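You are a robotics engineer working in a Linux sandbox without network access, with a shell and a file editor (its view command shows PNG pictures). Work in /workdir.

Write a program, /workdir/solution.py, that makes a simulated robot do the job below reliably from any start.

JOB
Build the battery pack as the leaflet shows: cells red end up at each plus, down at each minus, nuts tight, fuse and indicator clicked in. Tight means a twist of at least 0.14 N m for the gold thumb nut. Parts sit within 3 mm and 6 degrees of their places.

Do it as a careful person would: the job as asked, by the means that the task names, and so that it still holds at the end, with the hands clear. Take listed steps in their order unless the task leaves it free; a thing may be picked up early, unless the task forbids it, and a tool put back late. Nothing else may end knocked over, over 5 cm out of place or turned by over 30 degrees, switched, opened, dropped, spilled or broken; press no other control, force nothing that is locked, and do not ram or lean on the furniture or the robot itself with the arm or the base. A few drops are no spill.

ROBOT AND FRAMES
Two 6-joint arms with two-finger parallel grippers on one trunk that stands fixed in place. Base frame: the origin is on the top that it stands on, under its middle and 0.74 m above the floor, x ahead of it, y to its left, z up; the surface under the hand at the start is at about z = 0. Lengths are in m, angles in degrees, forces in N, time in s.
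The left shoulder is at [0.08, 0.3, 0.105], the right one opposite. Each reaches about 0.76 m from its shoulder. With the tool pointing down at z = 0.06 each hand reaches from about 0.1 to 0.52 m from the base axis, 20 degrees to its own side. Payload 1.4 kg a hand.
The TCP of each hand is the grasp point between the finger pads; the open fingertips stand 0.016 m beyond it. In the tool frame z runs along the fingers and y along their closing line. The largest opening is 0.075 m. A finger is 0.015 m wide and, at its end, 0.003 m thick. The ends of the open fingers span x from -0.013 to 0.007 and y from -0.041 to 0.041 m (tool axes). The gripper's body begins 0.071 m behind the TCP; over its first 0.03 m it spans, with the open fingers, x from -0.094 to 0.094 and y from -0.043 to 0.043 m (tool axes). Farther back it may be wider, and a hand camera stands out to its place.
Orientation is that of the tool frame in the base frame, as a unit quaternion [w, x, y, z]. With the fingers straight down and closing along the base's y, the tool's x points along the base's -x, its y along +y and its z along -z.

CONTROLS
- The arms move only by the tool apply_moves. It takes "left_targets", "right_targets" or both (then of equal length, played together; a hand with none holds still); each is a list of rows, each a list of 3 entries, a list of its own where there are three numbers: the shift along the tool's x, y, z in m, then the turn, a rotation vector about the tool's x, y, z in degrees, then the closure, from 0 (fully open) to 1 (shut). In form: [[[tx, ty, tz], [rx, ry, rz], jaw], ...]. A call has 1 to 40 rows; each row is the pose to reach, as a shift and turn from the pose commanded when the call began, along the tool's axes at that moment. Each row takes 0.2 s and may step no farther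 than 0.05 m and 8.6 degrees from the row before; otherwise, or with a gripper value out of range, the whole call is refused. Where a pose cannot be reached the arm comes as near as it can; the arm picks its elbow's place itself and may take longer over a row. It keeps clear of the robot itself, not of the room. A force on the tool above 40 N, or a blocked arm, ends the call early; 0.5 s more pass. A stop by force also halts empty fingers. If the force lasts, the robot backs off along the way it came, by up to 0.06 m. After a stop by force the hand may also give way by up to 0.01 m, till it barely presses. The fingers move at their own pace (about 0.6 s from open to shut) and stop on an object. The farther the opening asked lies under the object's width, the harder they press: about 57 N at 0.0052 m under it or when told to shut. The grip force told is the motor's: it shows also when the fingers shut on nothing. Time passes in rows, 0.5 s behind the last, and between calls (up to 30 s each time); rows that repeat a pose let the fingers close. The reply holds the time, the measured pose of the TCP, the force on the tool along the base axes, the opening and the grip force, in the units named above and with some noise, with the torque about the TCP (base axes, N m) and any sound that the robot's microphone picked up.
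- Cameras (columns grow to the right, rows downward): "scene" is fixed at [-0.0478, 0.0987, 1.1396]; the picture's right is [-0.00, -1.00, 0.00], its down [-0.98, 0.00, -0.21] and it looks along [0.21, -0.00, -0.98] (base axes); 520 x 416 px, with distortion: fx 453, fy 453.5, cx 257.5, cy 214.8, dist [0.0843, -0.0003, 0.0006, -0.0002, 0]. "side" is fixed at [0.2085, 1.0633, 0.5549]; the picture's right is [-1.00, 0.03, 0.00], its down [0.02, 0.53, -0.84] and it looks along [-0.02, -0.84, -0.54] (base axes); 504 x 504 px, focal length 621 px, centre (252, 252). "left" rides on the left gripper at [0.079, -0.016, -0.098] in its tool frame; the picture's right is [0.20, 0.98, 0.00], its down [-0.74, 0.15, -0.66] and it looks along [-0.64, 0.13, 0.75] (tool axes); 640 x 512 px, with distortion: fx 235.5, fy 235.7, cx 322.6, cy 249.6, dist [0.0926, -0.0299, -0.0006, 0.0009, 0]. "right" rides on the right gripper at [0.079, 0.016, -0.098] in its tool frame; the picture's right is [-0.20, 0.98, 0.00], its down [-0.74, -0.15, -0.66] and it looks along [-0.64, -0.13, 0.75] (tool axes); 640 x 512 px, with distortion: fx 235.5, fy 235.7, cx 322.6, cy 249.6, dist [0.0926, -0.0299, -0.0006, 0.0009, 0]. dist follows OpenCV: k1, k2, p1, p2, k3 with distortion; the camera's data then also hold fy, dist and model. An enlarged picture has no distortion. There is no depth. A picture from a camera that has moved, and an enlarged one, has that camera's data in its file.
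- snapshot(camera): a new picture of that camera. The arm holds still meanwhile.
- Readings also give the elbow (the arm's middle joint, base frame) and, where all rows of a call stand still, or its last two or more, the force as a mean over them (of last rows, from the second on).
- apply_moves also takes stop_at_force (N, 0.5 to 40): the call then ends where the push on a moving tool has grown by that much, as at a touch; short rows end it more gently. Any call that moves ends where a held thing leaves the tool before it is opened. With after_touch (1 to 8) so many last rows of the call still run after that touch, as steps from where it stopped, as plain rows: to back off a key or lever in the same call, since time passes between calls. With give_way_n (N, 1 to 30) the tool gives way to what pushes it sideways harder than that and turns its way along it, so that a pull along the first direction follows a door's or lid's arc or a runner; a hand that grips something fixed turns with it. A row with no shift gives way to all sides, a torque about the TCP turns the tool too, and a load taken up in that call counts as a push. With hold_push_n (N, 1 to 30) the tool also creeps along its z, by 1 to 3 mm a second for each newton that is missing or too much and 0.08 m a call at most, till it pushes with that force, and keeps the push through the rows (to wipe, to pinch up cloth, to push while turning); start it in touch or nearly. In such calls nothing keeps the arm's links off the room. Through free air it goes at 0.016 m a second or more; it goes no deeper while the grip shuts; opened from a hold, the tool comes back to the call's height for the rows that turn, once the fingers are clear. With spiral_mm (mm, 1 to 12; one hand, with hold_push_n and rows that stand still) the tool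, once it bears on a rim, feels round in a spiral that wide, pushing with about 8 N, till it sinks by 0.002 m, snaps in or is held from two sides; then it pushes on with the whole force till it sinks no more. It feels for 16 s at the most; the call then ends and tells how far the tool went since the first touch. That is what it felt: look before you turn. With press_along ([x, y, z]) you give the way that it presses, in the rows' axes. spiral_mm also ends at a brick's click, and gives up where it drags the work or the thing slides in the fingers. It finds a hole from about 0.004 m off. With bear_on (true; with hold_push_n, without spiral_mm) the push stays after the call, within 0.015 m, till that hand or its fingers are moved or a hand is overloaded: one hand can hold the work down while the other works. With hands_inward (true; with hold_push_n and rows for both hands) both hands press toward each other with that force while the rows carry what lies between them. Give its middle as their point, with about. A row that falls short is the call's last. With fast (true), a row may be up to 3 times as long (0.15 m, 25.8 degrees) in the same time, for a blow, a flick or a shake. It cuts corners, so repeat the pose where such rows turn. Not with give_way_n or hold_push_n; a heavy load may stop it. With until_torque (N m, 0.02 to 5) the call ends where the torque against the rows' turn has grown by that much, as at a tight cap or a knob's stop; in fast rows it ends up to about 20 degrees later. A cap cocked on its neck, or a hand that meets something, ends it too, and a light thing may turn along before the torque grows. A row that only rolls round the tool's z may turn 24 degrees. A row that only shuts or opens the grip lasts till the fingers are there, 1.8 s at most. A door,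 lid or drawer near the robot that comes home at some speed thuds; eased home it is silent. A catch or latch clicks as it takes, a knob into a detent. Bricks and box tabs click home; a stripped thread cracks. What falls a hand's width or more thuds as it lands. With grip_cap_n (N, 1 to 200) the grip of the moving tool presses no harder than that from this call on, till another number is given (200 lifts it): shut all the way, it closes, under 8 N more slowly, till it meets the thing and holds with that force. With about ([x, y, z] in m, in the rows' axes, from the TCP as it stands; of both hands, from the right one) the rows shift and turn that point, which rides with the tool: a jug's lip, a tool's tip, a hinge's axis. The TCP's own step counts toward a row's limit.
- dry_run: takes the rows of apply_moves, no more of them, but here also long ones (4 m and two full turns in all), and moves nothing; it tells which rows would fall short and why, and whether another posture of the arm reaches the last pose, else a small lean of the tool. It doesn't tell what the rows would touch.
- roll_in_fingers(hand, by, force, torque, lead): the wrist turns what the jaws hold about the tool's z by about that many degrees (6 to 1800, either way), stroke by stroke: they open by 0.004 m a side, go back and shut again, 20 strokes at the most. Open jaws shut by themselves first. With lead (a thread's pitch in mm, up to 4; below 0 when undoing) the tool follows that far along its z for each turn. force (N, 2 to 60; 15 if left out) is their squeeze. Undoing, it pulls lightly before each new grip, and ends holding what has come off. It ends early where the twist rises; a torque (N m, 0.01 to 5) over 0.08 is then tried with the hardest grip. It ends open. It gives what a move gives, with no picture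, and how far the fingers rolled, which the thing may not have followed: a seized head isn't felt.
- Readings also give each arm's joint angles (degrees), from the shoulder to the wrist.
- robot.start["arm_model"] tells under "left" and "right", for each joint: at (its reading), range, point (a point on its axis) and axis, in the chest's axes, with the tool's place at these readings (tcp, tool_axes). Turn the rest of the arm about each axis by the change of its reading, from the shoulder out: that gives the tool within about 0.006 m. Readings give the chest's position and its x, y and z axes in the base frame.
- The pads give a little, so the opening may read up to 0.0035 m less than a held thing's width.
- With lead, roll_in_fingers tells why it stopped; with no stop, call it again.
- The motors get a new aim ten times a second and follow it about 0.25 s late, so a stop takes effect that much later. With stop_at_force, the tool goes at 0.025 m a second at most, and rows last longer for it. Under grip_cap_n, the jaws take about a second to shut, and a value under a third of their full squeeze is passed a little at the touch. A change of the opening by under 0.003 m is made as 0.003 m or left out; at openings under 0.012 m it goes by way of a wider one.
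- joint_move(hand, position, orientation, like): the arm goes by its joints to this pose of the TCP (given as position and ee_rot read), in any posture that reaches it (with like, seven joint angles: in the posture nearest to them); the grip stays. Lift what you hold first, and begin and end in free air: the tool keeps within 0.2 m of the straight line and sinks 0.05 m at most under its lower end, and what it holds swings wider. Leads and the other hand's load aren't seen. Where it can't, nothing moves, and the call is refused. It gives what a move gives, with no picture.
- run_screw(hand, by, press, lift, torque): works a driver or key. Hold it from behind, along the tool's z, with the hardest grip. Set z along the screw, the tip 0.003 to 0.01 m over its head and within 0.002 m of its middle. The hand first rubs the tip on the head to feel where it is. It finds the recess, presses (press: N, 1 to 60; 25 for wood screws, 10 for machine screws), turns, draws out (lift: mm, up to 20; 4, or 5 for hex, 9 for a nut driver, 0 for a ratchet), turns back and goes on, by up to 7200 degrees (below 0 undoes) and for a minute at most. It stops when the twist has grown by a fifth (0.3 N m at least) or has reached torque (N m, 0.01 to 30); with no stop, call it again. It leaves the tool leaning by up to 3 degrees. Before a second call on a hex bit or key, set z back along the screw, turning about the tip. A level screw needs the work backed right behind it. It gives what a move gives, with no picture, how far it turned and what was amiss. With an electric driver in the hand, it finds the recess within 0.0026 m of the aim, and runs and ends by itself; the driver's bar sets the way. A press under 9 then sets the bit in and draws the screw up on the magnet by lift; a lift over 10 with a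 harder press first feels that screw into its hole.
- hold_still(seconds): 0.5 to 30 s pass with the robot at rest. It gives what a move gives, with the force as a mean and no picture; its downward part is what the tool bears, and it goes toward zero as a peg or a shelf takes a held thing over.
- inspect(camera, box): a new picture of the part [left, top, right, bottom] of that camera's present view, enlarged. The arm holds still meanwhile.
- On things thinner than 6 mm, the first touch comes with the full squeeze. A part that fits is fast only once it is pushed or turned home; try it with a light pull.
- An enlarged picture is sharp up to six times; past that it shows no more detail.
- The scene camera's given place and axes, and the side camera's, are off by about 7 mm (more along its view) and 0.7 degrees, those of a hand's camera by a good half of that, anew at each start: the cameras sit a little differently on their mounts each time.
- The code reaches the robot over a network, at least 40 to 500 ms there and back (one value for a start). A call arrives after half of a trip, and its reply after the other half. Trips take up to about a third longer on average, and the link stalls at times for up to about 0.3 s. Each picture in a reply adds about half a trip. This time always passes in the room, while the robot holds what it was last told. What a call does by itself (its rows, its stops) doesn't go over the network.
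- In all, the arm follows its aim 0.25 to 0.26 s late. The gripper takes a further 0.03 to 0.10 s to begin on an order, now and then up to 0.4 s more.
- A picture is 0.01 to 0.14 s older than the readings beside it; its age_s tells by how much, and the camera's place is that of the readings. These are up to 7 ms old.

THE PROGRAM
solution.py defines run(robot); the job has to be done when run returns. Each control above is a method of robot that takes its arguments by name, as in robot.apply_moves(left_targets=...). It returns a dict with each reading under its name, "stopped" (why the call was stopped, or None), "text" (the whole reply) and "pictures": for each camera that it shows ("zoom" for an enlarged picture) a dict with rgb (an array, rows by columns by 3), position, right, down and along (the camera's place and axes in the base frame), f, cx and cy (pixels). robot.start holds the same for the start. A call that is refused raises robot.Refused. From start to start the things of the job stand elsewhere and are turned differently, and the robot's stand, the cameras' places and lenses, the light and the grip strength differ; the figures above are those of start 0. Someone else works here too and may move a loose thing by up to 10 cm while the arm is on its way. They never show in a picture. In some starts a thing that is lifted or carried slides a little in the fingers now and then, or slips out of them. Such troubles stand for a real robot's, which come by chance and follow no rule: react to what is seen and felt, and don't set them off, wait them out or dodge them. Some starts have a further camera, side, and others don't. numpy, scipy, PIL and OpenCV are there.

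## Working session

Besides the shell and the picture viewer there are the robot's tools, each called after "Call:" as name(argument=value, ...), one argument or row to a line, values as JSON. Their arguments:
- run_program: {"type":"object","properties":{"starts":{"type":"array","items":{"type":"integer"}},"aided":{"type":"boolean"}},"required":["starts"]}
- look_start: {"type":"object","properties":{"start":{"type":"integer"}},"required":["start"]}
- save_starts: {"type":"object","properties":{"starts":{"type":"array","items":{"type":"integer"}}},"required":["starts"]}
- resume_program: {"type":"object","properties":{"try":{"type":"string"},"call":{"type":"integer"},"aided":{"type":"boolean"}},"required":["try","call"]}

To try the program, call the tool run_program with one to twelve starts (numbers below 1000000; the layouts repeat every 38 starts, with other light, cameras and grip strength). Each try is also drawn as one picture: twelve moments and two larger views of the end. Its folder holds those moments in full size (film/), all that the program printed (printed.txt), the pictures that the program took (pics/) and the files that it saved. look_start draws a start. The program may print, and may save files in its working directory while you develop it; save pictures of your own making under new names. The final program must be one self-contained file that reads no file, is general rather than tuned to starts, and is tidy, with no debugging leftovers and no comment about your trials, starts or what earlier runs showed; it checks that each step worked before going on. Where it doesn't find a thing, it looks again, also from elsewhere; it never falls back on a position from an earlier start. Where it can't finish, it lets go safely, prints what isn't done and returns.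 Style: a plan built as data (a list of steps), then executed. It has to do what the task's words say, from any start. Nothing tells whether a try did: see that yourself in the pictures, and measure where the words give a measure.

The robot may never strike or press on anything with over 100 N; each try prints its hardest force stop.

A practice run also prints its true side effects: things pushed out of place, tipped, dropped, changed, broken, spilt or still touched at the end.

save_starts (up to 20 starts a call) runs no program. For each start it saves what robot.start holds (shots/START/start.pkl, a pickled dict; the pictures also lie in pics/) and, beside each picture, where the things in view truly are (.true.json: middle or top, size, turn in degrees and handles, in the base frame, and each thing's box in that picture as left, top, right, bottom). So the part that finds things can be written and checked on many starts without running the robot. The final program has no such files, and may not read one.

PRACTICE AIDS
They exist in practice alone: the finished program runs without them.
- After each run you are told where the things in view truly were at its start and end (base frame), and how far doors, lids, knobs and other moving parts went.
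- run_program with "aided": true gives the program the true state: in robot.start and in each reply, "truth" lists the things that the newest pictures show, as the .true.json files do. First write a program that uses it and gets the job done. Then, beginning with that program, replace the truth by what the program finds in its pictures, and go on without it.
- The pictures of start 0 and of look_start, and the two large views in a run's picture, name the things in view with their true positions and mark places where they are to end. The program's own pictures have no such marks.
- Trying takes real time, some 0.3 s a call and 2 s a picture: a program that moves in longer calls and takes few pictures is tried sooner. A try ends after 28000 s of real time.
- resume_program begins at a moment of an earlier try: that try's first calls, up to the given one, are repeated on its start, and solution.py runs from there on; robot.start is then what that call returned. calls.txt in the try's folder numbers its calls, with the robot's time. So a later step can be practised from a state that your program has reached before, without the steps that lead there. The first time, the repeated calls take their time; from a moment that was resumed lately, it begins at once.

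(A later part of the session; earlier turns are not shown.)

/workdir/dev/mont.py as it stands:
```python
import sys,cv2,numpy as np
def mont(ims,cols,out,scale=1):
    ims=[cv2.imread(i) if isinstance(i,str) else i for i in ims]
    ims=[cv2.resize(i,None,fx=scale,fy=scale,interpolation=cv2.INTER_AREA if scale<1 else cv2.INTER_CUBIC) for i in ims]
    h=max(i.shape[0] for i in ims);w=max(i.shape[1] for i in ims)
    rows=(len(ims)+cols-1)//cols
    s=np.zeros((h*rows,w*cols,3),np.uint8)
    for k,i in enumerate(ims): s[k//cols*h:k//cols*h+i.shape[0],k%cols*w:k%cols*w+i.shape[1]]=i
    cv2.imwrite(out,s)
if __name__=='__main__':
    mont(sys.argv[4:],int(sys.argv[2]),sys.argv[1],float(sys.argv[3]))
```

```bash
cd /workdir && cat src/e_arm.py src/g_eyes.py
```

```text
from d_belief import *

# -------------------------------------------------------------------- arms

ROW_SHIFT, ROW_TURN, ROWS_PER_CALL = 0.045, 8.2, 40
LINK_RADII = [0.042, 0.036, 0.034]
STIFFNESS = np.array([80, 80, 80, 10, 10, 10])


class Trouble(Exception):
    """A step did not go as it should."""


class Arm(Linkage):
    limbs_at = limbs_shape = None

    def __init__(self, robot, belief, side):
        start = robot.start
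        super().__init__(belief, Chain(start["arm_model"][side], np.array(start["chest position"])))
        self.robot, self.side = robot, side
        self.camera = Body(belief, CAMERA_MOUNTS[side], spread_of(4.0, 0.45), self)
        self.held, self.grip = None, None
        self.trim = np.zeros(6)
        self.barred = []
        self.read(start)
        self.aim, self.aim_known = self.chain.tool(self.q), False
        self.jaw = float(np.clip(1 - self.width / FULL_OPENING, 0, 1))

    def read(self, reply):
        w, x, y, z = reply[self.side + "_ee_rot"]
        T = pose(reply[self.side + "_position"], Rotation.from_quat([x, y, z, w]).as_matrix())
        self.moved_to(self.chain.solve(T))
        self.width = reply[self.side + "_gripper_width"]
        self.force = np.array(reply[self.side + "_force"], float)
        self.torque = np.array(reply[self.side + "_torque"], float)
        self.reply = reply

    @property
    def opening(self):
        return int(round(self.width / MM))

    def grip_now(self):
        """The grip on the held part, as it was last seen."""
        return Grip(inv(self.held.T), self.grip.width, self.grip.depth, self.grip.cost, self.grip.rough)

    def limbs(self):
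        """The upper arm, forearm and wrist as a shape in the base frame."""
        if self.limbs_at is not self.q:
            joints = self.posture(self.q)[0]
            ball = np.vstack([ring(0, 0, 0, 1, 6), ring(0, 0, 0.8, 0.6, 3), ring(0, 0, -0.8, 0.6, 3, 60)])
            self.limbs_at, self.limbs_shape = self.q, Shape(
                Solid(np.vstack([a + r * ball, b + r * ball]) / MM, "none") for a, b, r in zip(joints, joints[1:], LINK_RADII))
        return self.limbs_shape

    def rows(self, aims):
        back = inv(self.aim)
        return [[D[:3, 3].tolist(), np.degrees(vec_of(D[:3, :3])).tolist(), self.jaw] for D in (back @ T for T in aims)]

    def follow(self, aims, **options):
        """Command the motors through poses, one a row."""
        aims = list(aims)
        while aims:
            count = 1
            while count < min(len(aims), ROWS_PER_CALL) and gap(self.aim, aims[count])[1] < 150:
                count += 1
            reply = self.robot.apply_moves(**{self.side + "_targets": self.rows(aims[:count])}, **options)
            self.read(reply)
            self.aim, aims = aims[count - 1], aims[count:]
            short = [text for key, text in reply.items() if "out of reach" in key]
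            if short:
                self.barred.append(self.q)
            if reply["stopped"] or short:
                self.aim, self.aim_known = self.chain.tool(self.q + self.trim), False
                raise Trouble(f"the {self.side} arm was stopped: {reply['stopped'] or short[0]}")

    def take_aim(self):
        """In free air: make sure of the pose that the motors aim at."""
        if not self.aim_known:
            limits = self.chain.limits
            q = np.clip(self.q, limits[:, 0] + 1, limits[:, 1] - 1)
            T = self.chain.tool(q)
            x, y, z, w = Rotation.from_matrix(T[:3, :3]).as_quat()
            self.read(self.robot.joint_move(hand=self.side, position=T[:3, 3].tolist(), orientation=[w, x, y, z],
                                            like=self.reply[self.side + "_joint angles"]))
            self.aim, self.aim_known, self.trim = T, True, np.zeros(6)

    def aim_for(self, T):
        limits = self.chain.limits
        return self.chain.tool(np.clip(self.readings_for(T) + self.trim, limits[:, 0] + 0.3, limits[:, 1] - 0.3))

    def line(self, aim, step):
        far, turn = gap(self.aim, aim)
        count = max(math.ceil(far / step), math.ceil(turn / min(ROW_TURN, 400 * step + 1)), 1)
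        return [blend(self.aim, aim, (k + 1) / count) for k in range(count)]

    def glide(self, T, step=0.012):
        """Move the tool straight to the true pose T, by that step a row."""
        self.follow(self.line(self.aim_for(T), step))

    def miss(self, T, points):
        """How far points that ride with the tool are from where they would be at T, mostly sideways."""
        return float(np.linalg.norm((carry(self.pose, points) - carry(T, points)) * [1, 1, 0.6], axis=1).max())

    def settle(self, T, points=((0, 0, 0.01),), within=0.0005, tries=5):
        """Lean on the joints' friction till the tool is at T."""
        for _ in range(tries):
            if self.miss(T, points) < within:
                break
            self.trim = np.clip(self.trim + 0.8 * (self.readings_for(T) - self.q), -2.5, 2.5)
            self.glide(T)
        return self.miss(T, points)

    def steer(self, here, T):
        """Go on to T, making up for how far the tool is from where it should be now."""
        self.trim = np.clip(self.trim + 0.7 * (self.readings_for(here) - self.q), -2.5, 2.5)
        self.glide(T, 0.003)

    def bear_down(self, T, point, force):
        """Aim the soft joints so far beyond the pose T that a point of the tool presses straight down with a force."""
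        places = self.chain.tool(np.vstack([self.q, self.q + 1e-3 * np.eye(6)]))[:, :3] @ np.r_[point, 1]
        torques = (places[1:] - places[0]) / math.radians(1e-3) @ (-force * Z)
        aim = self.chain.tool(self.readings_for(T) + np.degrees(torques / STIFFNESS))
        self.follow(self.line(aim, 0.004) + [aim])

    def set_jaws(self, opening, **options):
        self.jaw = float(np.clip(1 - opening / FULL_OPENING, 0, 1))
        self.follow([self.aim], **options)

    def rest(self, seconds=0.5):
        self.read(self.robot.hold_still(seconds=seconds))
import itertools

from f_bench import *

# ------------------------------------------------------------------ looking

FINEST = 5000.0
GOOD_FIT, SURE_FIT, FINE_FIT = 0.6, 0.7, 0.8
ABOVE_FINGERS = 240
BOX_CORNERS = np.array(list(itertools.product((-0.5, 0.5), repeat=3)))


def corners_of(things):
    return np.vstack([carry(thing.pose, thing.shape.corners) for thing in things])


def tempered(fit, shape):
    """A fit with the trust taken out that small errors of the shape and the lens don't allow."""
    ray = carry(fit.T, shape.middle)
    ray_own = fit.T[:3, :3].T @ unit(ray)
    floor = spread_of(0.1, 0.06 + 0.006 / shape.radius)
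    floor[:3, :3] += np.outer(ray_own, ray_own) * (np.linalg.norm(ray) * 0.00008 / shape.radius) ** 2
    A = adjoint(pose(shape.middle))
    keep = np.linalg.inv(np.eye(6) + fit.information @ A @ floor @ A.T)
    information = keep @ fit.information
    return Fit(fit.T, (information + information.T) / 2, keep @ fit.pull, fit.score, fit.count)


class Eyes:
    """Takes pictures and tells the belief what they show."""

    def __init__(self, bench):
        self.bench, self.robot, self.belief = bench, bench.robot, bench.belief
        self.cameras = {arm.side: arm.camera for arm in bench.arms}
        self.lenses = {name: View(picture) for name, picture in self.robot.start["pictures"].items()}
        for name, view in self.lenses.items():
            if name not in self.cameras:
                self.cameras[name] = Body(self.belief, view.told, spread_of((7, 7, 12), 0.7))

    def picture(self, name, box=None):
        if box is None:
            view = View(self.robot.snapshot(camera=name)["pictures"][name])
        else:
            view = View(self.robot.inspect(camera=name, box=box)["pictures"]["zoom"])
        for arm in self.bench.arms:
            if arm.side == name:
                arm.moved_to(arm.chain.solve(view.told @ inv(CAMERA_MOUNTS[name])))
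        view.name, view.pose = name, self.cameras[name].pose
        return view

    def panorama(self, name, tiles=3):
        """All that a camera sees, pieced together from enlarged pictures."""
        size = self.lenses[name].size
        span = size / tiles + 6
        corners = np.array(list(itertools.product(np.linspace(0, 1, tiles), repeat=2))) * (size - 1 - span)
        views = [self.picture(name, [int(v) for v in np.r_[corner, corner + span]]) for corner in corners]
        f = views[len(views) // 2].f[0]
        low = np.min([-view.c / view.f * f for view in views], 0)
        high = np.max([(view.size - view.c) / view.f * f for view in views], 0)
        width, height = (high - low).astype(int)
        total, weight = np.zeros((height, width, 3), np.float32), np.zeros((height, width, 1), np.float32)
        for view in views:
            warp = np.c_[np.diag(f / view.f), -view.c * f / view.f - low]
            share = cv2.distanceTransform(np.pad(np.ones(view.size[::-1] - 2, np.uint8), 1), cv2.DIST_C, 3)
            share = cv2.warpAffine(share, warp, (width, height))[..., None]
            total += cv2.warpAffine(view.rgb, warp, (width, height), borderMode=cv2.BORDER_REPLICATE) * share
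            weight += share
        x, y, z, position = views[-1].told[:3].T
        whole = View({"rgb": np.where(weight > 0, total / np.maximum(weight, 1e-6), 128).astype(np.uint8), "position": position,
                      "right": x, "down": y, "along": z, "f": f, "cx": -low[0], "cy": -low[1]})
        whole.name, whole.pose = name, self.cameras[name].pose
        return whole

    def close_up(self, name, points, margin=0.008):
        """A picture of the part of a camera's view that holds the points."""
        lens = self.lenses[name]
        local = carry(inv(self.cameras[name].pose), points)
        uv = np.clip(lens.pixels(local), 0, lens.size - 1)
        per_metre = lens.f[0] / max(np.median(local[:, 2]), 0.05)
        share = ((np.ptp(uv, axis=0) + 2 * margin * per_metre) / lens.size).max()
        size = lens.size * max(share, per_metre / FINEST, 1 / 6)
        if share > 0.9:
            return self.picture(name)
        corner = np.clip((uv.min(0) + uv.max(0) - size) / 2, 0, lens.size - 1 - size)
        return self.picture(name, [int(v) for v in np.r_[corner, corner + size]])

    def arm_hiders(self, arms, seer=None):
        found = []
        for arm in arms:
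            hand = hand_shape(arm.side, arm.opening)
            if arm.side == seer:
                found.append((Shape(hand.solids[:8]), arm.pose, 0.0015))
            else:
                found += [(hand, arm.pose, 0.0015), (arm.limbs(), pose(), 0.0)]
        return found

    def hiders(self, thing, arms, seer=None):
        """What may stand between a camera and a thing: shapes with their poses and margins."""
        return [(other.shape, other.pose, 0.0012) for other in self.bench.things
                if other is not thing and gap(other.pose, thing.pose)[0] < 0.3] + self.arm_hiders(arms, seer)

    def hiders_for(self, name, thing):
        back = inv(self.cameras[name].pose)
        return [(shape, back @ T, grow) for shape, T, grow in self.hiders(thing, self.bench.arms, name)]

    def fit(self, view, thing, extra):
        frame = self.cameras[view.name].frame().inverse() @ thing.frame()
        fit = fit_shape(view, thing.shape, frame.T, self.belief.spread(frame) + extra, self.hiders_for(view.name, thing))
        return frame, tempered(fit, thing.shape)

    def measure(self, view, thing, doubts):
        """Find a thing in a picture; if it isn't where it was, allow in turn for the doubts about it and what it rides on."""
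        camera = self.cameras[view.name]
        best = None
        for k, (body, doubt) in enumerate(doubts):
            A = adjoint(inv(thing.pose) @ body.pose)
            frame, fit = self.fit(view, thing, A @ doubt @ A.T)
            if best is None or fit.score > best[1].score + 0.04:
                best = (frame, fit, k)
            if fit.score > FINE_FIT:
                break
        frame, fit, k = best
        if fit.score < GOOD_FIT or fit.count < 25:
            return fit
        for body, doubt in doubts if fit.score > FINE_FIT else doubts[:k + 1]:
            if self.belief.surprise(frame, fit) > 4.5:
                body.loosen(doubt)
        self.belief.learn(lambda: camera.frame().inverse() @ thing.frame(), fit)
        view.pose = camera.pose
        return fit

    def check_fingers(self, arm):
        """Find where a hand's camera sits, from the fingers in its picture; True if they were seen well."""
        hand = hand_shape(arm.side, arm.opening)
        view = self.close_up(arm.side, carry(arm.pose, [[0, -0.055, -0.012], [0, 0.055, -0.012], [0, 0, 0.02]]))
        tips = Shape(hand.solids[:4] + [block(-20, 0, -70, -36, 90, 140, "none")])

        def relation():
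            return arm.camera.frame().inverse() @ arm.frame()

        fit = fit_shape(view, tips, relation().T, self.belief.spread(relation()))
        if fit.score > SURE_FIT:
            self.belief.learn(relation, tempered(fit, Shape(hand.solids[:2])))
        return fit.score > SURE_FIT

    def vantage(self, arm, things, unlike=()):
        """Readings from which an arm's camera sees things well, and from another side than the places unlike."""
        bench, lens, other = self.bench, self.lenses[arm.side], self.bench.other(arm)
        points = corners_of(things)
        middle = (points.min(0) + points.max(0)) / 2
        q = bench.rng.uniform([-100, -45, 50, 0, 45, -110], [100, 55, 140, 84, 135, 110], (40000, 6))
        tools = arm.posture(q)[1]
        cameras = tools @ arm.camera.T
        local = spread_over(inv(cameras), middle + np.ptp(points, axis=0) * BOX_CORNERS)
        uv = lens.pixels(local.reshape(-1, 3)).reshape(len(q), -1, 2)
        rays = cameras[:, :3, 3] - middle
        far = np.linalg.norm(rays, axis=1)
        merit = np.log(np.minimum(far, 0.2) / np.maximum(far, 0.2)) - np.abs(q - arm.q).max(1) / 400 - np.abs(rays[:, 2] / far - 0.65)
        for place in unlike:
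            merit += np.log(np.minimum(np.linalg.norm(np.cross(rays, unit(place - middle)), axis=1) / far, 0.9))
        useful = ((local[..., 2].min(1) > 0.06) & lens.within(uv, 25).all(1) & (uv[..., 1].max(1) < ABOVE_FINGERS)
                  & (tools[:, 2, 3] > 0.11) & (arm.chain.room(q) > 4))
        order = np.flatnonzero(useful)[np.argsort(-merit[useful])][:240]
        order = order[bench.own_room(arm, q[order], arm.opening) > 0.022] if len(order) else order
        best = (-np.inf, None)
        for k in order[:40]:
            if merit[k] < best[0]:
                break
            shares = []
            for thing in things:
                T = inv(cameras[k]) @ thing.pose
                hiders = [(shape, inv(cameras[k]) @ where, grow) for shape, where, grow in self.hiders(thing, [other])]
                shares.append(len(outlines(lens, thing.shape, T, hiders, 1.0)[0]) / max(len(outlines(lens, thing.shape, T, (), 1.0)[0]), 1))
            best = max(best, (merit[k] + 1.5 * np.log(min(shares) + 1e-3), k), key=lambda option: option[0])
        if best[1] is None:
            raise Trouble(f"the {arm.side} hand's camera has no view of the {things[0].kind.name}")
        return q[best[1]]
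```

```bash
cd /workdir && cat src/j_work.py src/d_belief.py dev/tail.py
```

```text
from i_find import *

# -------------------------------------------------------------- the handwork

PARKED = np.array([-60.0, -32, 108, 80, 90, 0])
LARGE = 0.05
SEEN, HIDDEN, MISSING = "seen", "hidden", "missing"


class Moved(Trouble):
    """A thing is not quite where the plan took it to be."""


def doubts_about(thing):
    """How far a thing may have gone since it was last seen: a little, or more."""
    if isinstance(thing.parent, Arm):
        A = adjoint(inv(thing.T) @ pose((0, 0, 0.008)))
        return [A @ spread_of(*sizes) @ A.T for sizes in (((1.2, 0.4, 1.2), (1, 2, 1)), ((4, 0.6, 4), (2, 10, 2)))]
    R = thing.pose[:3, :3]
    yaw = 0.01 if thing.kind.round and abs(R[2, 2]) > 0.9 else 1
    if thing.step:
        return [spread_of(0.3, (0.3, 0.3, 0.2 * yaw), R), spread_of((0.7, 0.7, 3), (2, 2, 0.5 * yaw), R)]
    return [spread_of((1.5, 1.5, 0.3), (0.3, 0.3, 1.5 * yaw), R), spread_of((10, 10, 1.5), (1.5, 1.5, 12 * yaw), R)]


def box_round(points, margin):
    return np.vstack([points + margin, points - margin])


class Hands:
    """Takes parts up, passes them on and puts them down, looking at each stage."""

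    def __init__(self, bench, eyes):
        self.bench, self.eyes = bench, eyes

    def look(self, arm, things, points=None):
        """Measure things with a hand's camera, and tell for each whether it is seen, hidden or missing."""
        view = self.eyes.close_up(arm.side, corners_of(things) if points is None else points, 0.014)
        found = []
        for thing in things:
            bodies = [thing, thing.parent] if thing.step and thing.shape.radius > LARGE else [thing]
            fit = self.eyes.measure(view, thing, [(body, doubts_about(body)[k]) for k in (0, 1) for body in bodies])
            found.append(HIDDEN if fit.count < 25 else SEEN if fit.score >= GOOD_FIT else MISSING)
        return found

    def park(self, arm):
        if np.abs(arm.q - PARKED).max() > 6:
            self.bench.travel(arm, PARKED)

    def go(self, arm, T, opening=None):
        q = arm.readings_for(T)
        if arm.chain.room(q) < 0.3:
            raise Moved(f"the {arm.side} arm doesn't reach")
        self.bench.travel(arm, q, opening)

    def visit(self, arm, things, unlike=()):
        """Take an arm to where its camera sees things well; False if there is no such place."""
        for _ in range(3):
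            try:
                self.bench.travel(arm, self.eyes.vantage(arm, things, unlike))
                return True
            except Trouble:
                self.back_off(arm)
        return False

    def back_off(self, arm):
        """Draw a hand straight back from whatever it is close to."""
        for _ in range(3):
            aims = [arm.pose, raised(arm.pose, 0.025), backed(arm.pose, 0.025)]
            q = arm.readings_for(np.array(aims))
            room = self.bench.own_room(arm, q, arm.opening) + [0.001, 0.002, 0] - (arm.chain.room(q) < [-9, 0.5, 0.5])
            if room[0] > 0.012 or room.argmax() == 0:
                return
            arm.glide(aims[room.argmax()], 0.006)

    def sight(self, arm, thing):
        """Look at the part that a hand is about to take, till it is seen to keep still."""
        first = before = carry(thing.pose, thing.shape.corners)
        for _ in range(6):
            found = self.look(arm, [thing])[0]
            if found != SEEN:
                break
            now = carry(thing.pose, thing.shape.corners)
            if np.linalg.norm(now - first, axis=1).max() > 0.014:
                raise Moved(f"the {thing.kind.name} lies a little elsewhere")
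            if np.linalg.norm(now - before, axis=1).max() < 0.002:
                return
            before = now
        if not isinstance(thing.parent, Arm):
            self.bench.lose(thing)
        raise Trouble(f"the {thing.kind.name} is not where it was")

    def grasp(self, hold, thing, away, way):
        """Come in on a part from so far away, and shut the fingers on it."""
        arm = hold.arm

        def tool(distance):
            return away(thing.pose @ hold.grasp, distance)

        self.go(arm, tool(way), hold.opening)
        self.sight(arm, thing)
        arm.glide(tool(0.02), 0.008)
        arm.settle(tool(0.02), within=0.001, tries=2)
        self.sight(arm, thing)
        arm.glide(tool(0), 0.005)
        arm.settle(tool(0), within=0.0009, tries=3)
        arm.set_jaws(0, grip_cap_n=15 if hold.grip.rough else 200)
        if not (arm.width > 0.007 if hold.grip.rough else -0.0045 < arm.width - hold.grip.width < 0.003):
            width = in_mm(arm.width)
            arm.set_jaws(hold.opening)
            arm.glide(away(arm.pose, way), 0.008)
            thing.examined = False
            thing.loosen(doubts_about(thing)[1])
            raise Trouble(f"the fingers shut to {width} mm on the {thing.kind.name}")
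        pads, meant = pose((0, 0, 0.016 - hold.grip.depth)), inv(hold.grasp)
        slip = offset(pads, inv(arm.pose) @ thing.pose @ hold.grasp @ pads) * [1, 0, 1, 0, 1, 0]
        T = nudge(pads, slip) @ inv(pads) @ meant
        A = adjoint(inv(T) @ pads)
        thing.reset(T, A @ spread_of((0.7, 0.3, 0.7), (1, 1.5, 1)) @ A.T, arm)
        arm.held, arm.grip = thing, copy.copy(hold.grip)
        if hold.grip.rough:
            arm.grip.width = arm.width

    def check_grip(self, arm):
        thing = arm.held
        if arm.width < arm.grip.width - 0.006:
            self.bench.lose(thing)
            raise Trouble(f"the {thing.kind.name} has slipped out")

    def check_held(self, arm):
        self.check_grip(arm)
        if not arm.grip.rough:
            self.look(arm, [arm.held])

    def release(self, arm, parent=None):
        arm.held.attach(parent)
        arm.held = None
        arm.set_jaws(arm.grip.width + JAW_SPARE)

    def take(self, hold, thing):
        arm = hold.arm
        self.park(self.bench.other(arm))
        self.grasp(hold, thing, raised, HOVER)
        arm.glide(raised(arm.pose, HOVER), 0.006)
        self.check_held(arm)

    def stand(self, hold, thing):
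        """Put a held part down on the table."""
        arm, place = hold.arm, hold.place @ hold.twin
        self.park(self.bench.other(arm))
        self.go(arm, raised(hold.tool, HOVER))
        self.check_held(arm)
        tool = place @ inv(thing.T)
        arm.glide(raised(tool, 0.008), 0.008)
        arm.settle(raised(tool, 0.008), within=0.001, tries=2)
        arm.glide(raised(tool, -0.005), 0.003)
        self.release(arm)
        thing.reset(shifted(place, (thing.pose - place)[:3, 3] * [1, 1, 0]), 2 * doubts_about(thing)[0])
        arm.glide(raised(arm.pose, HOVER), 0.006)
        if arm.grip.rough:
            thing.examined = False
            raise Moved(f"the {thing.kind.name} was moved to where it can be gripped")
        self.sight(arm, thing)

    def put_away(self, arm):
        """Stand a held part on a free spot."""
        thing = arm.held
        planner, node = Planner(self.bench, thing), (arm, arm.grip_now())
        hold = planner.on_table(node, node)[1]
        if hold is None:
            raise Trouble(f"there is no place to put the {thing.kind.name} down")
        self.stand(hold, thing)

    def pass_on(self, give, take, thing):
        """Pass a held part to the other hand."""
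        giver, taker = give.arm, take.arm
        self.park(taker)
        self.go(giver, give.tool)
        self.check_held(giver)
        self.grasp(take, thing, backed, AIR_BACK)
        giver.held = None
        giver.set_jaws(give.opening)
        giver.glide(backed(giver.pose, AIR_BACK), 0.008)
        self.check_held(taker)

    def fetch(self, things, seat, lift):
        """Bring one of the things into a hold from which it can be seated; gives that hold and the thing."""
        for _ in range(12):
            holds, thing = self.first_chain(things, seat, lift)
            things = [thing]
            if not isinstance(thing.parent, Arm):
                self.take(holds[0], thing)
            elif len(holds) == 2:
                return holds[1], thing
            elif holds[1].in_air:
                self.pass_on(holds[1], holds[2], thing)
            else:
                self.stand(holds[1], thing)
        raise Trouble(f"the {things[0].kind.name} does not come into a good grip")

    def first_chain(self, things, seat, lift):
        """The holds for the first of the things that can be brought to the seat, if need be close by the robot itself."""
        for self.bench.berth, thing in itertools.product(BERTHS, things):
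            try:
                return Planner(self.bench, thing).chain(seat, lift), thing
            except Trouble as trouble:
                failure = trouble
        raise failure
from c_parts import *

# ------------------------------------------- what is known, and how well

class Frame:
    """A pose, and how each unknown of the belief nudges it."""

    def __init__(self, T, J):
        self.T, self.J = T, J

    def __matmul__(self, other):
        return Frame(self.T @ other.T, adjoint(inv(other.T)) @ self.J + other.J)

    def inverse(self):
        return Frame(inv(self.T), -adjoint(self.T) @ self.J)


class Belief:
    """One Kalman filter over the arms' faults and the poses of cameras and things."""

    def __init__(self):
        self.P = np.zeros((0, 0))
        self.members = []

    def join(self, member, spread):
        first = len(self.P)
        self.P = block_diag(self.P, spread)
        self.members.append(member)
        return slice(first, len(self.P))

    def spread(self, frame):
        return frame.J @ self.P @ frame.J.T

    def fade(self, place, kept, fresh):
        self.P[place] *= kept
        self.P[:, place] *= kept
        self.P[place, place] += fresh

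    def surprise(self, frame, fit):
        """How many standard deviations a fit would drag the belief."""
        S = self.spread(frame)
        y = np.linalg.solve(np.eye(6) + fit.information @ S, fit.pull - fit.information @ offset(fit.T, frame.T))
        return math.sqrt(max(y @ S @ y, 0))

    def learn(self, relation, fit):
        """Take in a fit of the frame that relation() gives."""
        total = np.zeros(len(self.P))
        for _ in range(3):
            frame = relation()
            PJ = self.P @ frame.J.T
            gain = PJ @ np.linalg.inv(np.eye(6) + fit.information @ frame.J @ PJ)
            step = gain @ (fit.pull - fit.information @ (offset(fit.T, frame.T) - frame.J @ total)) - total
            for member in self.members:
                member.correct(step[member.place])
            total += step
        self.P -= gain @ fit.information @ PJ.T
        self.P = (self.P + self.P.T) / 2


class Body:
    """Something with an uncertain pose, on the table or riding on a parent."""

    def __init__(self, belief, T, spread, parent=None):
        self.belief, self.T, self.parent = belief, T, parent
        self.place = belief.join(self, spread)

    @property
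    def pose(self):
        return self.T if self.parent is None else self.parent.pose @ self.T

    def frame(self):
        J = np.zeros((6, len(self.belief.P)))
        J[:, self.place] = np.eye(6)
        return Frame(self.T, J) if self.parent is None else self.parent.frame() @ Frame(self.T, J)

    def correct(self, step):
        self.T = nudge(self.T, step)

    def loosen(self, spread):
        self.belief.fade(self.place, 1.0, spread)

    def reset(self, T, spread, parent=None):
        self.T, self.parent = T, parent
        self.belief.fade(self.place, 0.0, spread)

    def attach(self, parent):
        """Ride on another parent from now on, keeping what is known."""
        own = self.frame() if parent is None else parent.frame().inverse() @ self.frame()
        A = np.eye(len(self.belief.P))
        A[self.place] = own.J
        self.belief.P = A @ self.belief.P @ A.T
        self.T, self.parent = own.T, parent


class Thing(Body):
    """A thing on the bench; step is the step of the plan by which it was fitted, if it is."""

    def __init__(self, belief, kind, T, spread, parent=None):
        super().__init__(belief, T, spread, parent)
        self.kind, self.shape = kind, kind.shape
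        self.step, self.examined = None, False


class Linkage:
    """Where an arm's tool truly is, for what its motors read."""

    MOUNT, ZERO, SAG, PLAY, TIP, SLACK = (slice(k, k + 6) for k in range(0, 36, 6))
    SLACK_SPREAD = spread_of(0.35, 0.1)
    PLAY_WIDTH = 0.16

    def __init__(self, belief, chain):
        self.belief, self.chain = belief, chain
        self.faults = np.zeros(36)
        self.faults[self.SAG] = [0, 0.02, 0.02, 0.4, 0.4, 0.2]
        self.faults[self.PLAY][0] = 0.15
        joints = np.r_[2, 1.5, 2, 2.5, 2, 2, 0, 0.06, 0.08, 0.4, 0.4, 0.4, 0.08, 0.04, 0.04, 0.06, 0.08, 0.1]
        self.place = belief.join(self, block_diag(spread_of((12, 12, 8), 1.0), np.diag(joints ** 2),
                                                  spread_of(2.0, 0.4), self.SLACK_SPREAD))
        self.q, self.lag = None, np.zeros(6)

    def correct(self, step):
        self.faults += step

    def moved_to(self, q):
        """Follow a new reading: the gears' play trails the motion, and what no fault explains changes with it."""
        if self.q is not None:
            self.lag = np.clip(self.lag + (q - self.q) / self.PLAY_WIDTH, -1, 1)
            way = np.abs(q - self.q).max()
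            kept = math.exp(-way / 40 - min(way, 0.3) / 6)
            self.faults[self.SLACK] *= kept
            self.belief.fade(slice(self.place.stop - 6, self.place.stop), kept, (1 - kept ** 2) * self.SLACK_SPREAD)
        self.q = q

    def ends(self, faults):
        """The true poses of the arm's foot and of the tool on its flange."""
        def step(v):
            return pose(v[..., :3], Rotation.from_rotvec(v[..., 3:]).as_matrix())

        foot = pose(self.chain.foot)
        return foot @ step(faults[..., self.MOUNT]) @ inv(foot), step(faults[..., self.TIP] + faults[..., self.SLACK])

    def bend(self, q, faults, lag):
        return faults[..., self.ZERO] + faults[..., self.SAG] * self.chain.loads(q) - faults[..., self.PLAY] * lag

    def posture(self, q, faults=None):
        """The true joint places and tool pose for readings."""
        faults = self.faults if faults is None else faults
        mount, tip = self.ends(faults)
        joints, T = self.chain.links(q + self.bend(q, faults, self.lag))
        return joints @ np.swapaxes(mount[..., :3, :3], -1, -2) + mount[..., None, :3, 3], mount @ T @ tip

    def readings_for(self, T):
        """The readings at which the tool is truly at the poses T."""
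        mount, tip = self.ends(self.faults)
        true = self.chain.solve(inv(mount) @ T @ inv(tip))
        q = true - self.bend(true - self.faults[self.ZERO], self.faults, self.lag)
        q = true - self.bend(q, self.faults, self.lag)
        lag = np.where(np.abs(q - self.q) > 0.04, np.sign(q - self.q), self.lag)
        return q + self.faults[self.PLAY] * (lag - self.lag)

    @property
    def pose(self):
        return self.posture(self.q)[1]

    def frame(self):
        T = self.pose
        D = inv(T) @ self.posture(self.q, self.faults + 1e-6 * np.eye(36))[1]
        J = np.zeros((6, len(self.belief.P)))
        J[:, self.place] = np.c_[D[:, :3, 3], D[:, 2, 1], D[:, 0, 2], D[:, 1, 0]].T / 1e-6
        return Frame(T, J)
# ---- development logging (not part of the final program)
import pickle,time,sys,traceback,builtins
np.set_printoptions(precision=2,suppress=True,linewidth=200)
_log=open('log.txt','w'); _R=[None]; _T0=time.time()
def log(*a): builtins.print('c%d t%.0f'%((_R[0].n,_R[0].t) if _R[0] else (0,0)),*a,file=_log,flush=True)
def print(*a):
    log('>>>',*a)
    if not str(a[0]).startswith('done'): builtins.print(*a)
KINDS=[BASE,CELL,SPACER,BRIDGE,NUT,FUSE,INDICATOR,LEAFLET,TRAY,HOLDER,REST]
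class Count:
    def __init__(s,robot,n=0): s._r=robot; s.n=n; s.start=robot.start; s.Refused=robot.Refused; s.t=0
    def __getattr__(s,k):
        f=getattr(s._r,k)
        def g(**a):
            r=f(**a); s.n+=1; s.t=r.get('t',s.t)
            odd={k:v for k,v in r.items() if not k.startswith(('left_','right_','chest','t','pictures','left joints','right joints','stopped','zoom')) and 'times; it' not in k and 'so far' not in k}
            if odd or r.get('stopped'): log('   !!',k,odd,r.get('stopped'))
            return r
        return g
def save(obj,robot,path):
    class P(pickle.Pickler):
        def persistent_id(_,o):
            if o is robot: return 'robot'
            for i,k in enumerate(KINDS):
                if o is k: return ('k',i)
                if o is k.shape: return ('s',i)
            if isinstance(o,type) and globals().get(o.__name__) is o: return ('c',o.__name__)
    P(open(path,'wb')).dump((obj,robot.n))
def load(path,robot):
    class P(pickle.Unpickler):
        def persistent_load(_,p): return robot if p=='robot' else globals()[p[1]] if p[0]=='c' else KINDS[p[1]] if p[0]=='k' else KINDS[p[1]].shape
    obj,robot.n=P(open(path,'rb')).load(); return obj
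def _draw(view,shape,T,others,im,col=(0,255,0)):
    if im is None: im=np.ascontiguousarray(view.rgb[:,:,::-1])
    p=outlines(view,shape,T,others,spacing=6)[0]
    if len(p):
      for u,v in view.pixels(carry(T,p)): cv2.circle(im,(int(round(u*8)),int(round(v*8))),6,col,-1,cv2.LINE_AA,3)
    return im
_look=Hands.look
def look(s,arm,things,points=None):
    e=s.eyes; side=arm.side; m=e.measure; out=[]; st={}
    def measure(v,th,d):
        before=inv(e.cameras[side].pose)@th.pose; f=m(v,th,d); now=inv(e.cameras[side].pose)@th.pose; st['v']=v; st[th]=f
        c=th.shape.middle; dd=(carry(now,c)-carry(before,c))*1000
        if th in things[:2] or th is things[-1] or f.count>=25 and (th.kind is BRIDGE or f.score<.6): out.append('%s %.2f/%d d%.1f a%.1f'%(th.kind.name[:3],f.score,f.count,np.linalg.norm(dd),gap(now,before)[1]))
        return f
    e.measure=measure
    try: r=_look(s,arm,things,points)
    finally: del e.measure
    im=None; n=s.bench.robot.n
    for th in things: im=_draw(st['v'],th.shape,inv(e.cameras[side].pose)@th.pose,e.hiders_for(side,th),im)
    cv2.imwrite('v%04d.jpg'%n,im); log('    look',side[0],'; '.join(out))
    return r
Hands.look=look
_efit=Eyes.fit
def efit(s,view,thing,extra):
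    frame,fit=_efit(s,view,thing,extra)
    if fit.count>=25 and fit.score<0.7:
        v=copy.copy(view); v.smooth=None; v.rgb=cv2.imencode('.png',view.rgb)[1]; v.arms=v.spots=None
        hid=[([x.corners for x in sh.solids],T,g) for sh,T,g in s.hiders_for(view.name,thing)]
        pickle.dump((v.__dict__,thing.kind.name,frame.T,s.belief.spread(frame)+extra,hid,fit.score),open('m%04d_%s.pkl'%(s.robot.n,thing.kind.name[:3]),'wb'))
    return frame,fit
Eyes.fit=efit
def _name(h):
    T=h.grip.T; return '%s%+d@%d'%(h.arm.side[0].upper(),round(math.degrees(math.atan2(-T[0,2]-T[1,2],-T[2,2]))),(T@[0,0,.012,1])[0 if h.grip.width==.03 else 2]*1000)
_chain=Planner.chain
def chain(s,*a):
    t=time.time(); c=_chain(s,*a); log('  plan',s.kind.name,s.thing.pose[:3,3]*1000,_name(c[0])+''.join(('~' if g.in_air else '_')+_name(t) for g,t in zip(c[1:-1:2],c[2::2])),'%.1f %.0fs'%(s.total,time.time()-t)); return c
Planner.chain=chain
Seating.note=lambda s,tag,h,x: log('   ',tag,'%.1f %.2f'%(h*1000,x*1000),'F',s.arm.force)
Screwing.note=lambda s,a,tw: log('    stroke %d h %.2f'%(a,s.height()*1000),np.array(tw),s.arm.side[0],'tilt %.0f'%angle(s.grasp[:3,2],-Z))
def _fnote(s,kind,clue,found):
    if found: log('  find',kind.name,clue[0],found[0].view.name,' '.join('%.2f@%.2f,%.2f'%(x.merit,*(x.view.pose@x.fit.T)[:2,3]) for x in found[:4]))
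Finder.note=_fnote
_search=Finder.search
def search(s,views):
    new=_search(s,views); v=views[-1]; v.pose=s.eyes.cameras[v.name].pose; im=np.ascontiguousarray(v.rgb[:,:,::-1])
    for th in s.bench.things: im=_draw(v,th.shape,inv(v.pose)@th.pose,s.hiders(v,th),im)
    cv2.imwrite('f%04d.jpg'%s.bench.robot.n,im); log('  found',[t.kind.name for t in new],'missing',[k.name for k in s.missing()]); return new
Finder.search=search
_cf=Eyes.check_fingers
def cf(s,arm):
    r=_cf(s,arm); log('    fingers',arm.side,r,offset(CAMERA_MOUNTS[arm.side],arm.camera.T)*([1000]*3+[57.3]*3)); return r
Eyes.check_fingers=cf
_grasp=Hands.grasp
def grasp(s,hold,thing,*a):
    _grasp(s,hold,thing,*a); log('    gripped w %.1f F %.0f'%(hold.arm.width*1000,hold.arm.reply[hold.arm.side+'_grip_force']))
Hands.grasp=grasp
_carry=Job.carry_out
def carry_out(s,step):
    k=[x.text for x in make_plan()].index(step.text); log('STEP',k,step.text,'real %.0f'%(time.time()-_T0))
    if s.mapped: save(s,s.robot,'s%d_%d.pkl'%(k,s.robot.n))
    _carry(s,step)
Job.carry_out=carry_out
_run=run
def run(robot):
    robot=_R[0]=Count(robot)
    try: _run(robot)
    except Exception: log(traceback.format_exc()); raise
    log('END real %.0f'%(time.time()-_T0)); builtins.print('END calls',robot.n,'t',robot.t,'real %.0f'%(time.time()-_T0))
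def resume(path,first,last=99):
    def go(robot):
        robot=_R[0]=Count(robot); job=load(path,robot); job.bench.clutter=job.bench.clutter
        try:
            for step in make_plan()[first:last]: job.carry_out(step); log('>>> done',step.text)
            job.clear_hands()
        except Exception: log(traceback.format_exc()); raise
    return go
```

```bash
cd /workdir && ls runs/036_start0 | head -5; grep -n -E "c1(0[89]|1|2)[0-9][0-9]? " runs/036_start0/log.txt | tail -120 | cut -c1-220
```

```text
calls.txt
f0024.jpg
f1088.jpg
f1102.jpg
f1104.jpg
458:c1088 t1566   found [] missing ['fuse']
459:c1088 t1566 >>> fuse clicked in: the fuse is not where it was
460:c1102 t1572   find fuse orange scene 1.00@0.20,0.37 1.00@0.20,0.37 0.76@0.20,0.37 0.63@0.19,0.38
461:c1102 t1572   found ['fuse'] missing []
462:c1104 t1579   find fuse orange left 0.96@0.20,0.37 0.95@0.20,0.37 0.68@0.20,0.37 0.68@0.20,0.37
463:c1104 t1579   found ['fuse'] missing []
464:c1104 t1579   plan fuse [204.47 368.76   5.9 ] L+90@15_R-62@17 10.4 5s
465:c1106 t1592     look l fus 0.94/119 d1.6 a1.1
466:c1109 t1594     look l fus 0.94/117 d0.3 a0.3
467:c1111 t1598     gripped w 24.6 F 57
468:c1113 t1599     look l fus 0.91/82 d0.4 a1.3
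469:c1113 t1599   plan fuse [201.31 370.19  35.2 ] L+89@14_R-62@17 10.3 1s
470:c1115 t1607     look l fus 0.96/81 d0.1 a0.2
471:c1121 t1615     look l fus 0.94/117 d0.5 a0.4
472:c1121 t1615   plan fuse [106.22 -61.18   4.08] R-62@17 2.8 0s
473:c1125 t1626     look r fus 0.94/124 d1.4 a0.3
474:c1128 t1628     look r fus 0.95/123 d0.7 a0.1
475:c1131 t1633     gripped w 24.9 F 57
476:c1133 t1634     look r fus 0.96/85 d0.1 a1.3
477:c1133 t1634   plan fuse [105.36 -63.8   28.97] R+63@16 2.6 0s
478:c1135 t1640     look r fus 0.73/83 d0.1 a0.2
479:c1136 t1640     look r fus 0.87/40 d0.0 a0.2; bas 0.83/331 d2.5 a0.4; bri 0.93/196 d0.6 a0.6; nut 0.85/25 d0.3 a0.0
480:c1144 t1648     look r fus 0.86/68 d0.2 a0.3; bas 0.90/37 d1.2 a0.1; bri 0.96/231 d1.0 a0.2; nut 0.00/0 d0.0 a0.0
481:c1144 t1648     doubt 8.3 0.55 F [ 2.1  1.7 -0.6]
482:c1146 t1653     look l fus 0.94/46 d2.0 a0.1; bas 0.87/276 d0.3 a0.1; bri 0.95/213 d0.3 a0.1; nut 0.83/12 d0.0 a0.0
483:c1147 t1653     look l fus 0.98/59 d0.1 a0.2; bas 0.87/76 d23.4 a3.3; bri 0.87/321 d21.8 a2.5; nut 0.00/0 d0.0 a0.0
484:c1148 t1657     creep 8.4 0.51 F [-0.7 -0.9 -0.8]
485:c1149 t1658     creep 6.9 0.86 F [ 0.9 -0.7 -0.7]
486:c1150 t1659     creep 6.9 0.71 F [-0.1  0.9  0. ]
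487:c1151 t1660     creep 5.2 0.63 F [0.7 1.  2.1]
488:c1152 t1661     down 5.8 0.42 F [-1.7  0.2  1. ]
489:c1153 t1663     down 5.1 0.91 F [2.8 0.4 4. ]
490:c1154 t1663     look l fus 0.99/51 d1.2 a0.4; bas 0.84/83 d22.3 a3.4; bri 0.87/316 d20.6 a2.6; nut 0.00/0 d0.0 a0.0
491:c1154 t1663     seen 5.7 1.66 F [2.8 0.4 4. ]
492:c1158 t1668     look r fus 0.69/61 d0.1 a0.5; bas 0.96/28 d0.9 a0.4; bri 0.95/218 d0.3 a0.4; nut 0.00/0 d0.0 a0.0
493:c1158 t1668     doubt 19.1 0.43 F [-0.6 -0.7  0.2]
494:c1159 t1670     creep 16.8 1.13 F [-3.  -2.2 -1.2]
495:c1160 t1672     creep 12.1 2.76 F [0.7 0.7 0.9]
496:c1161 t1673     creep 7.0 2.76 F [-0.3 -1.1  0. ]
497:c1162 t1674     creep 6.7 2.44 F [1.8 1.4 0.9]
498:c1163 t1675     creep 6.0 1.76 F [2.3 1.7 2.4]
499:c1164 t1676     creep 5.7 0.66 F [-0.6 -0.9  0.6]
500:c1165 t1678     creep 5.0 0.49 F [-0.6 -2.   0.8]
501:c1166 t1678     down 5.3 0.43 F [-0.7 -1.2  0.2]
502:c1167 t1680     down 5.2 0.55 F [ 1.4 -1.1  2.8]
503:c1168 t1680     look l fus 1.00/52 d0.9 a0.2; bas 0.87/76 d23.3 a3.1; bri 0.87/311 d21.8 a2.5; nut 0.00/0 d0.0 a0.0
504:c1168 t1680     seen 5.8 0.91 F [ 1.4 -1.1  2.8]
505:c1172 t1685     look r fus 0.75/63 d0.0 a0.0; bas 0.91/33 d0.3 a0.2; bri 0.95/219 d0.3 a0.4; nut 0.00/0 d0.0 a0.0
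506:c1172 t1685     doubt 15.5 0.42 F [ 0.1 -0.3  0. ]
507:c1173 t1687     creep 11.3 1.83 F [1.3 0.3 0.8]
508:c1174 t1688     creep 6.7 1.79 F [-0.7 -0.4  0.3]
509:c1175 t1690     creep 6.3 2.88 F [ 0.  -0.8  0.6]
510:c1176 t1691     creep 7.0 2.92 F [2.6 0.8 2. ]
511:c1177 t1692     creep 6.5 2.62 F [-0.1 -0.6  1.9]
512:c1178 t1693     creep 5.3 0.19 F [ 0.1 -1.4  1.7]
513:c1179 t1694     down 6.3 2.20 F [-2.5 -1.9  0.6]
514:c1180 t1695     down 5.8 2.75 F [ 0.3 -0.3  3.6]
515:c1181 t1695     look l fus 0.95/55 d1.3 a0.3; bas 0.83/82 d22.9 a2.9; bri 0.86/305 d21.3 a2.2; nut 0.00/0 d0.0 a0.0
516:c1181 t1695     seen 6.3 1.69 F [ 0.3 -0.3  3.6]
517:c1185 t1700     look r fus 0.76/64 d0.1 a0.6; bas 0.95/29 d0.3 a0.2; bri 0.96/226 d0.4 a0.4; nut 0.00/0 d0.0 a0.0
518:c1185 t1700     doubt 15.3 0.38 F [0.8 0.1 1.3]
519:c1186 t1702     creep 12.7 0.57 F [0.8 1.3 0.5]
520:c1187 t1704     creep 6.4 0.63 F [-0.6 -0.2  1.1]
521:c1188 t1705     creep 6.5 0.67 F [ 1.9 -0.4  1. ]
522:c1189 t1706     creep 5.9 0.33 F [ 1.5 -1.9  3.1]
523:c1190 t1707     creep 7.0 1.17 F [-0.6 -1.5  0.6]
524:c1191 t1708     creep 6.9 0.90 F [ 1.  -0.9  2. ]
525:c1193 t1710     look l fus 0.99/49 d1.2 a0.2; bas 0.87/78 d23.1 a3.0; bri 0.86/305 d21.7 a2.2; nut 0.00/0 d0.0 a0.0
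526:c1193 t1710     seen 5.3 1.11 F [-3.6 -1.1  2.8]
527:c1194 t1714     press 0.5 6.00 F [2.4 1.4 7.1]
528:c1195 t1716     press 2.2 10.00 F [0.1 0.8 8.2]
529:c1196 t1719     press 6.7 13.00 F [-1.8 -0.2 11.3]
530:c1197 t1721    !! apply_moves {'heard': 'snap'} None
531:c1197 t1721     press 11.2 16.00 F [ 0.2  1.1 18.1]
532:c1201 t1731     look l fus 0.98/54 d0.3 a0.2; bas 0.81/84 d23.3 a3.0; bri 0.80/373 d21.7 a2.5; nut 0.00/0 d0.0 a0.0
533:c1201 t1731     home 0.1 0.17 F [2.1 2.2 0.8]
534:c1201 t1731 >>> done: fuse clicked in
535:c1201 t1731 STEP 14 indicator clicked in real 1448
536:c1205 t1742   find indicator blue left 1.00@0.17,0.27 1.00@0.17,0.27 0.79@0.18,0.28 0.67@0.18,0.28
537:c1205 t1742   found ['indicator'] missing []
538:c1205 t1742   plan indicator [175.02 274.71  -1.58] L+2@9_L+0@13 12.8 2s
539:c1207 t1750     look l ind 0.98/233 d1.8 a0.7
540:c1210 t1752     look l ind 0.98/231 d0.4 a0.1
541:c1213 t1758     gripped w 24.4 F 12
542:c1214 t1760   plan indicator [170.71 275.27  30.4 ] L+2@10_L+0@13 13.7 1s
543:c1220 t1775 >>> indicator clicked in: the indicator was moved to where it can be gripped
544:c1226 t1782   found [] missing ['indicator']
545:c1226 t1782 >>> indicator clicked in: the indicator is not where it was
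546:c1240 t1789   find indicator blue scene 0.97@0.22,0.36 0.97@0.22,0.36 0.78@0.22,0.37 0.71@0.22,0.37
547:c1240 t1789   found ['indicator'] missing []
548:c1242 t1796   find indicator blue left 1.00@0.22,0.36 1.00@0.22,0.36 0.81@0.22,0.37 0.79@0.22,0.37
549:c1242 t1796   found ['indicator'] missing []
550:c1242 t1796   plan indicator [220.22 364.28  -1.67] L+0@13 1.0 0s
551:c1244 t1804     look l ind 0.99/218 d1.5 a0.9
552:c1248 t1808     look l ind 0.99/218 d0.5 a0.2
553:c1253 t1814     gripped w 34.8 F 58
554:c1255 t1816     look l ind 0.99/188 d0.3 a0.6
555:c1255 t1816   plan indicator [217.33 362.66  33.65] L+0@12 1.2 0s
556:c1258 t1823     look l ind 0.91/187 d0.2 a0.2
557:c1259 t1823     look l ind 0.91/119 d0.0 a0.1; bas 0.95/210 d0.9 a0.6; bri 0.97/194 d0.7 a0.3; fus 0.84/34 d0.3 a0.2
558:c1265 t1829     look l ind 0.92/162 d0.1 a0.0; bas 0.85/161 d0.2 a0.1; bri 0.97/163 d0.1 a0.2; fus 1.00/17 d0.0 a0.0
559:c1265 t1829     doubt 12.3 0.37 F [0.6 0.3 0.5]
560:c1268 t1837     look r ind 0.97/43 d1.4 a0.1; bas 0.72/566 d0.6 a0.4; bri 0.95/177 d0.1 a0.4; fus 1.00/31 d0.2 a0.1
561:c1269 t1837     look r ind 0.97/66 d0.1 a0.1; bas 0.97/65 d0.0 a0.0; bri 0.98/196 d0.1 a0.2; fus 1.00/52 d0.1 a0.1
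562:c1270 t1840     creep 10.2 0.91 F [-0.2  1.7 -0.9]
563:c1271 t1841     creep 8.3 1.06 F [-0.4  0.2  1. ]
564:c1272 t1842     creep 8.3 0.96 F [-1.3 -0.3  0.8]
565:c1273 t1843     creep 5.7 0.76 F [1.  0.9 1.4]
566:c1274 t1844     creep 1.7 0.40 F [0.9 0.1 0.5]
567:c1275 t1844     look r ind 0.99/64 d0.4 a0.2; bas 0.97/68 d0.0 a0.0; bri 0.98/160 d0.0 a0.0; fus 1.00/41 d0.0 a0.0
568:c1275 t1844     seen 2.0 0.54 F [0.9 0.1 0.5]
569:c1276 t1847     press 1.5 6.00 F [ 0.6 -1.1  4.9]
570:c1277 t1848     press 1.8 10.00 F [ 1.  -0.1 11.5]
571:c1278 t1850     press 2.4 13.00 F [-0.2 -1.  12.6]
572:c1279 t1851    !! apply_moves {'heard': 'snap'} None
573:c1279 t1851     press 3.8 16.00 F [ 1.5 -1.1 15.8]
574:c1283 t1856     look r ind 0.99/122 d0.2 a0.1; bas 0.93/70 d0.1 a0.0; bri 0.99/170 d0.0 a0.0; fus 1.00/41 d0.0 a0.0
575:c1283 t1856     home -0.0 0.04 F [-0.6 -0.1 -0.8]
576:c1283 t1856 >>> done: indicator clicked in
577:c1290 t1871 END real 1530
```

```bash
cd /workdir && python3 dev/mont.py m1.png 2 0.9 runs/036_start0/v1146.jpg runs/036_start0/v1147.jpg runs/036_start0/f1088.jpg runs/036_start0/f1226.jpg; ls view | tail -3
```

```text
m.png
nut.png
spacer.png
```

View /workdir/view/m1.png

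```text
The path /workdir/view/m1.png does not exist. Please provide a valid path.
```

```bash
cd /workdir && cat dev/mont.py; ls -t view | head -3; ls *.png
```

```text
import sys,cv2,numpy as np
def mont(ims,cols,out,scale=1):
    ims=[cv2.imread(i) if isinstance(i,str) else i for i in ims]
    ims=[cv2.resize(i,None,fx=scale,fy=scale,interpolation=cv2.INTER_AREA if scale<1 else cv2.INTER_CUBIC) for i in ims]
    h=max(i.shape[0] for i in ims);w=max(i.shape[1] for i in ims)
    rows=(len(ims)+cols-1)//cols
    s=np.zeros((h*rows,w*cols,3),np.uint8)
    for k,i in enumerate(ims): s[k//cols*h:k//cols*h+i.shape[0],k%cols*w:k%cols*w+i.shape[1]]=i
    cv2.imwrite(out,s)
if __name__=='__main__':
    mont(sys.argv[4:],int(sys.argv[2]),sys.argv[1],float(sys.argv[3]))
m.png
m.jpg
f19.jpg
m1.png
```

```bash
cd /workdir && rm m1.png; python3 dev/mont.py view/m.png 2 1.0 runs/036_start0/v1146.jpg runs/036_start0/v1147.jpg; python3 dev/mont.py view/m2.png 2 1.0 runs/036_start0/f1088.jpg runs/036_start0/f1226.jpg; sed -n 448,460p runs/036_start0/log.txt | cut -c1-200
```

```text
c1070 t1542     look l bas 0.54/94 d0.0 a0.0; bri 0.87/153 d5.1 a3.2; nut 0.80/98 d0.2 a0.2
c1070 t1542     stroke 44 h -0.84 [0.54 0.47 0.3 ] l tilt 10
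c1071 t1545 >>> done: nut 2 tight
c1071 t1545 STEP 10 nut 1 tight real 1239
c1073 t1548     look l bas 0.89/398 d1.0 a0.3; bri 0.98/207 d0.4 a0.1; nut 0.86/66 d0.1 a0.0
c1075 t1550     look l bas 0.94/303 d0.3 a0.0; bri 0.98/181 d0.1 a0.1; nut 0.82/94 d0.2 a0.2
c1085 t1561     look l bas 0.86/352 d1.9 a1.1; bri 0.96/162 d0.0 a0.0; nut 0.74/95 d0.1 a0.1
c1085 t1561     stroke 44 h -0.60 [0.4  0.34 0.38] l tilt 0
c1086 t1563 >>> done: nut 1 tight
c1086 t1563 STEP 13 fuse clicked in real 1262
c1088 t1566   found [] missing ['fuse']
c1088 t1566 >>> fuse clicked in: the fuse is not where it was
c1102 t1572   find fuse orange scene 1.00@0.20,0.37 1.00@0.20,0.37 0.76@0.20,0.37 0.63@0.19,0.38
```

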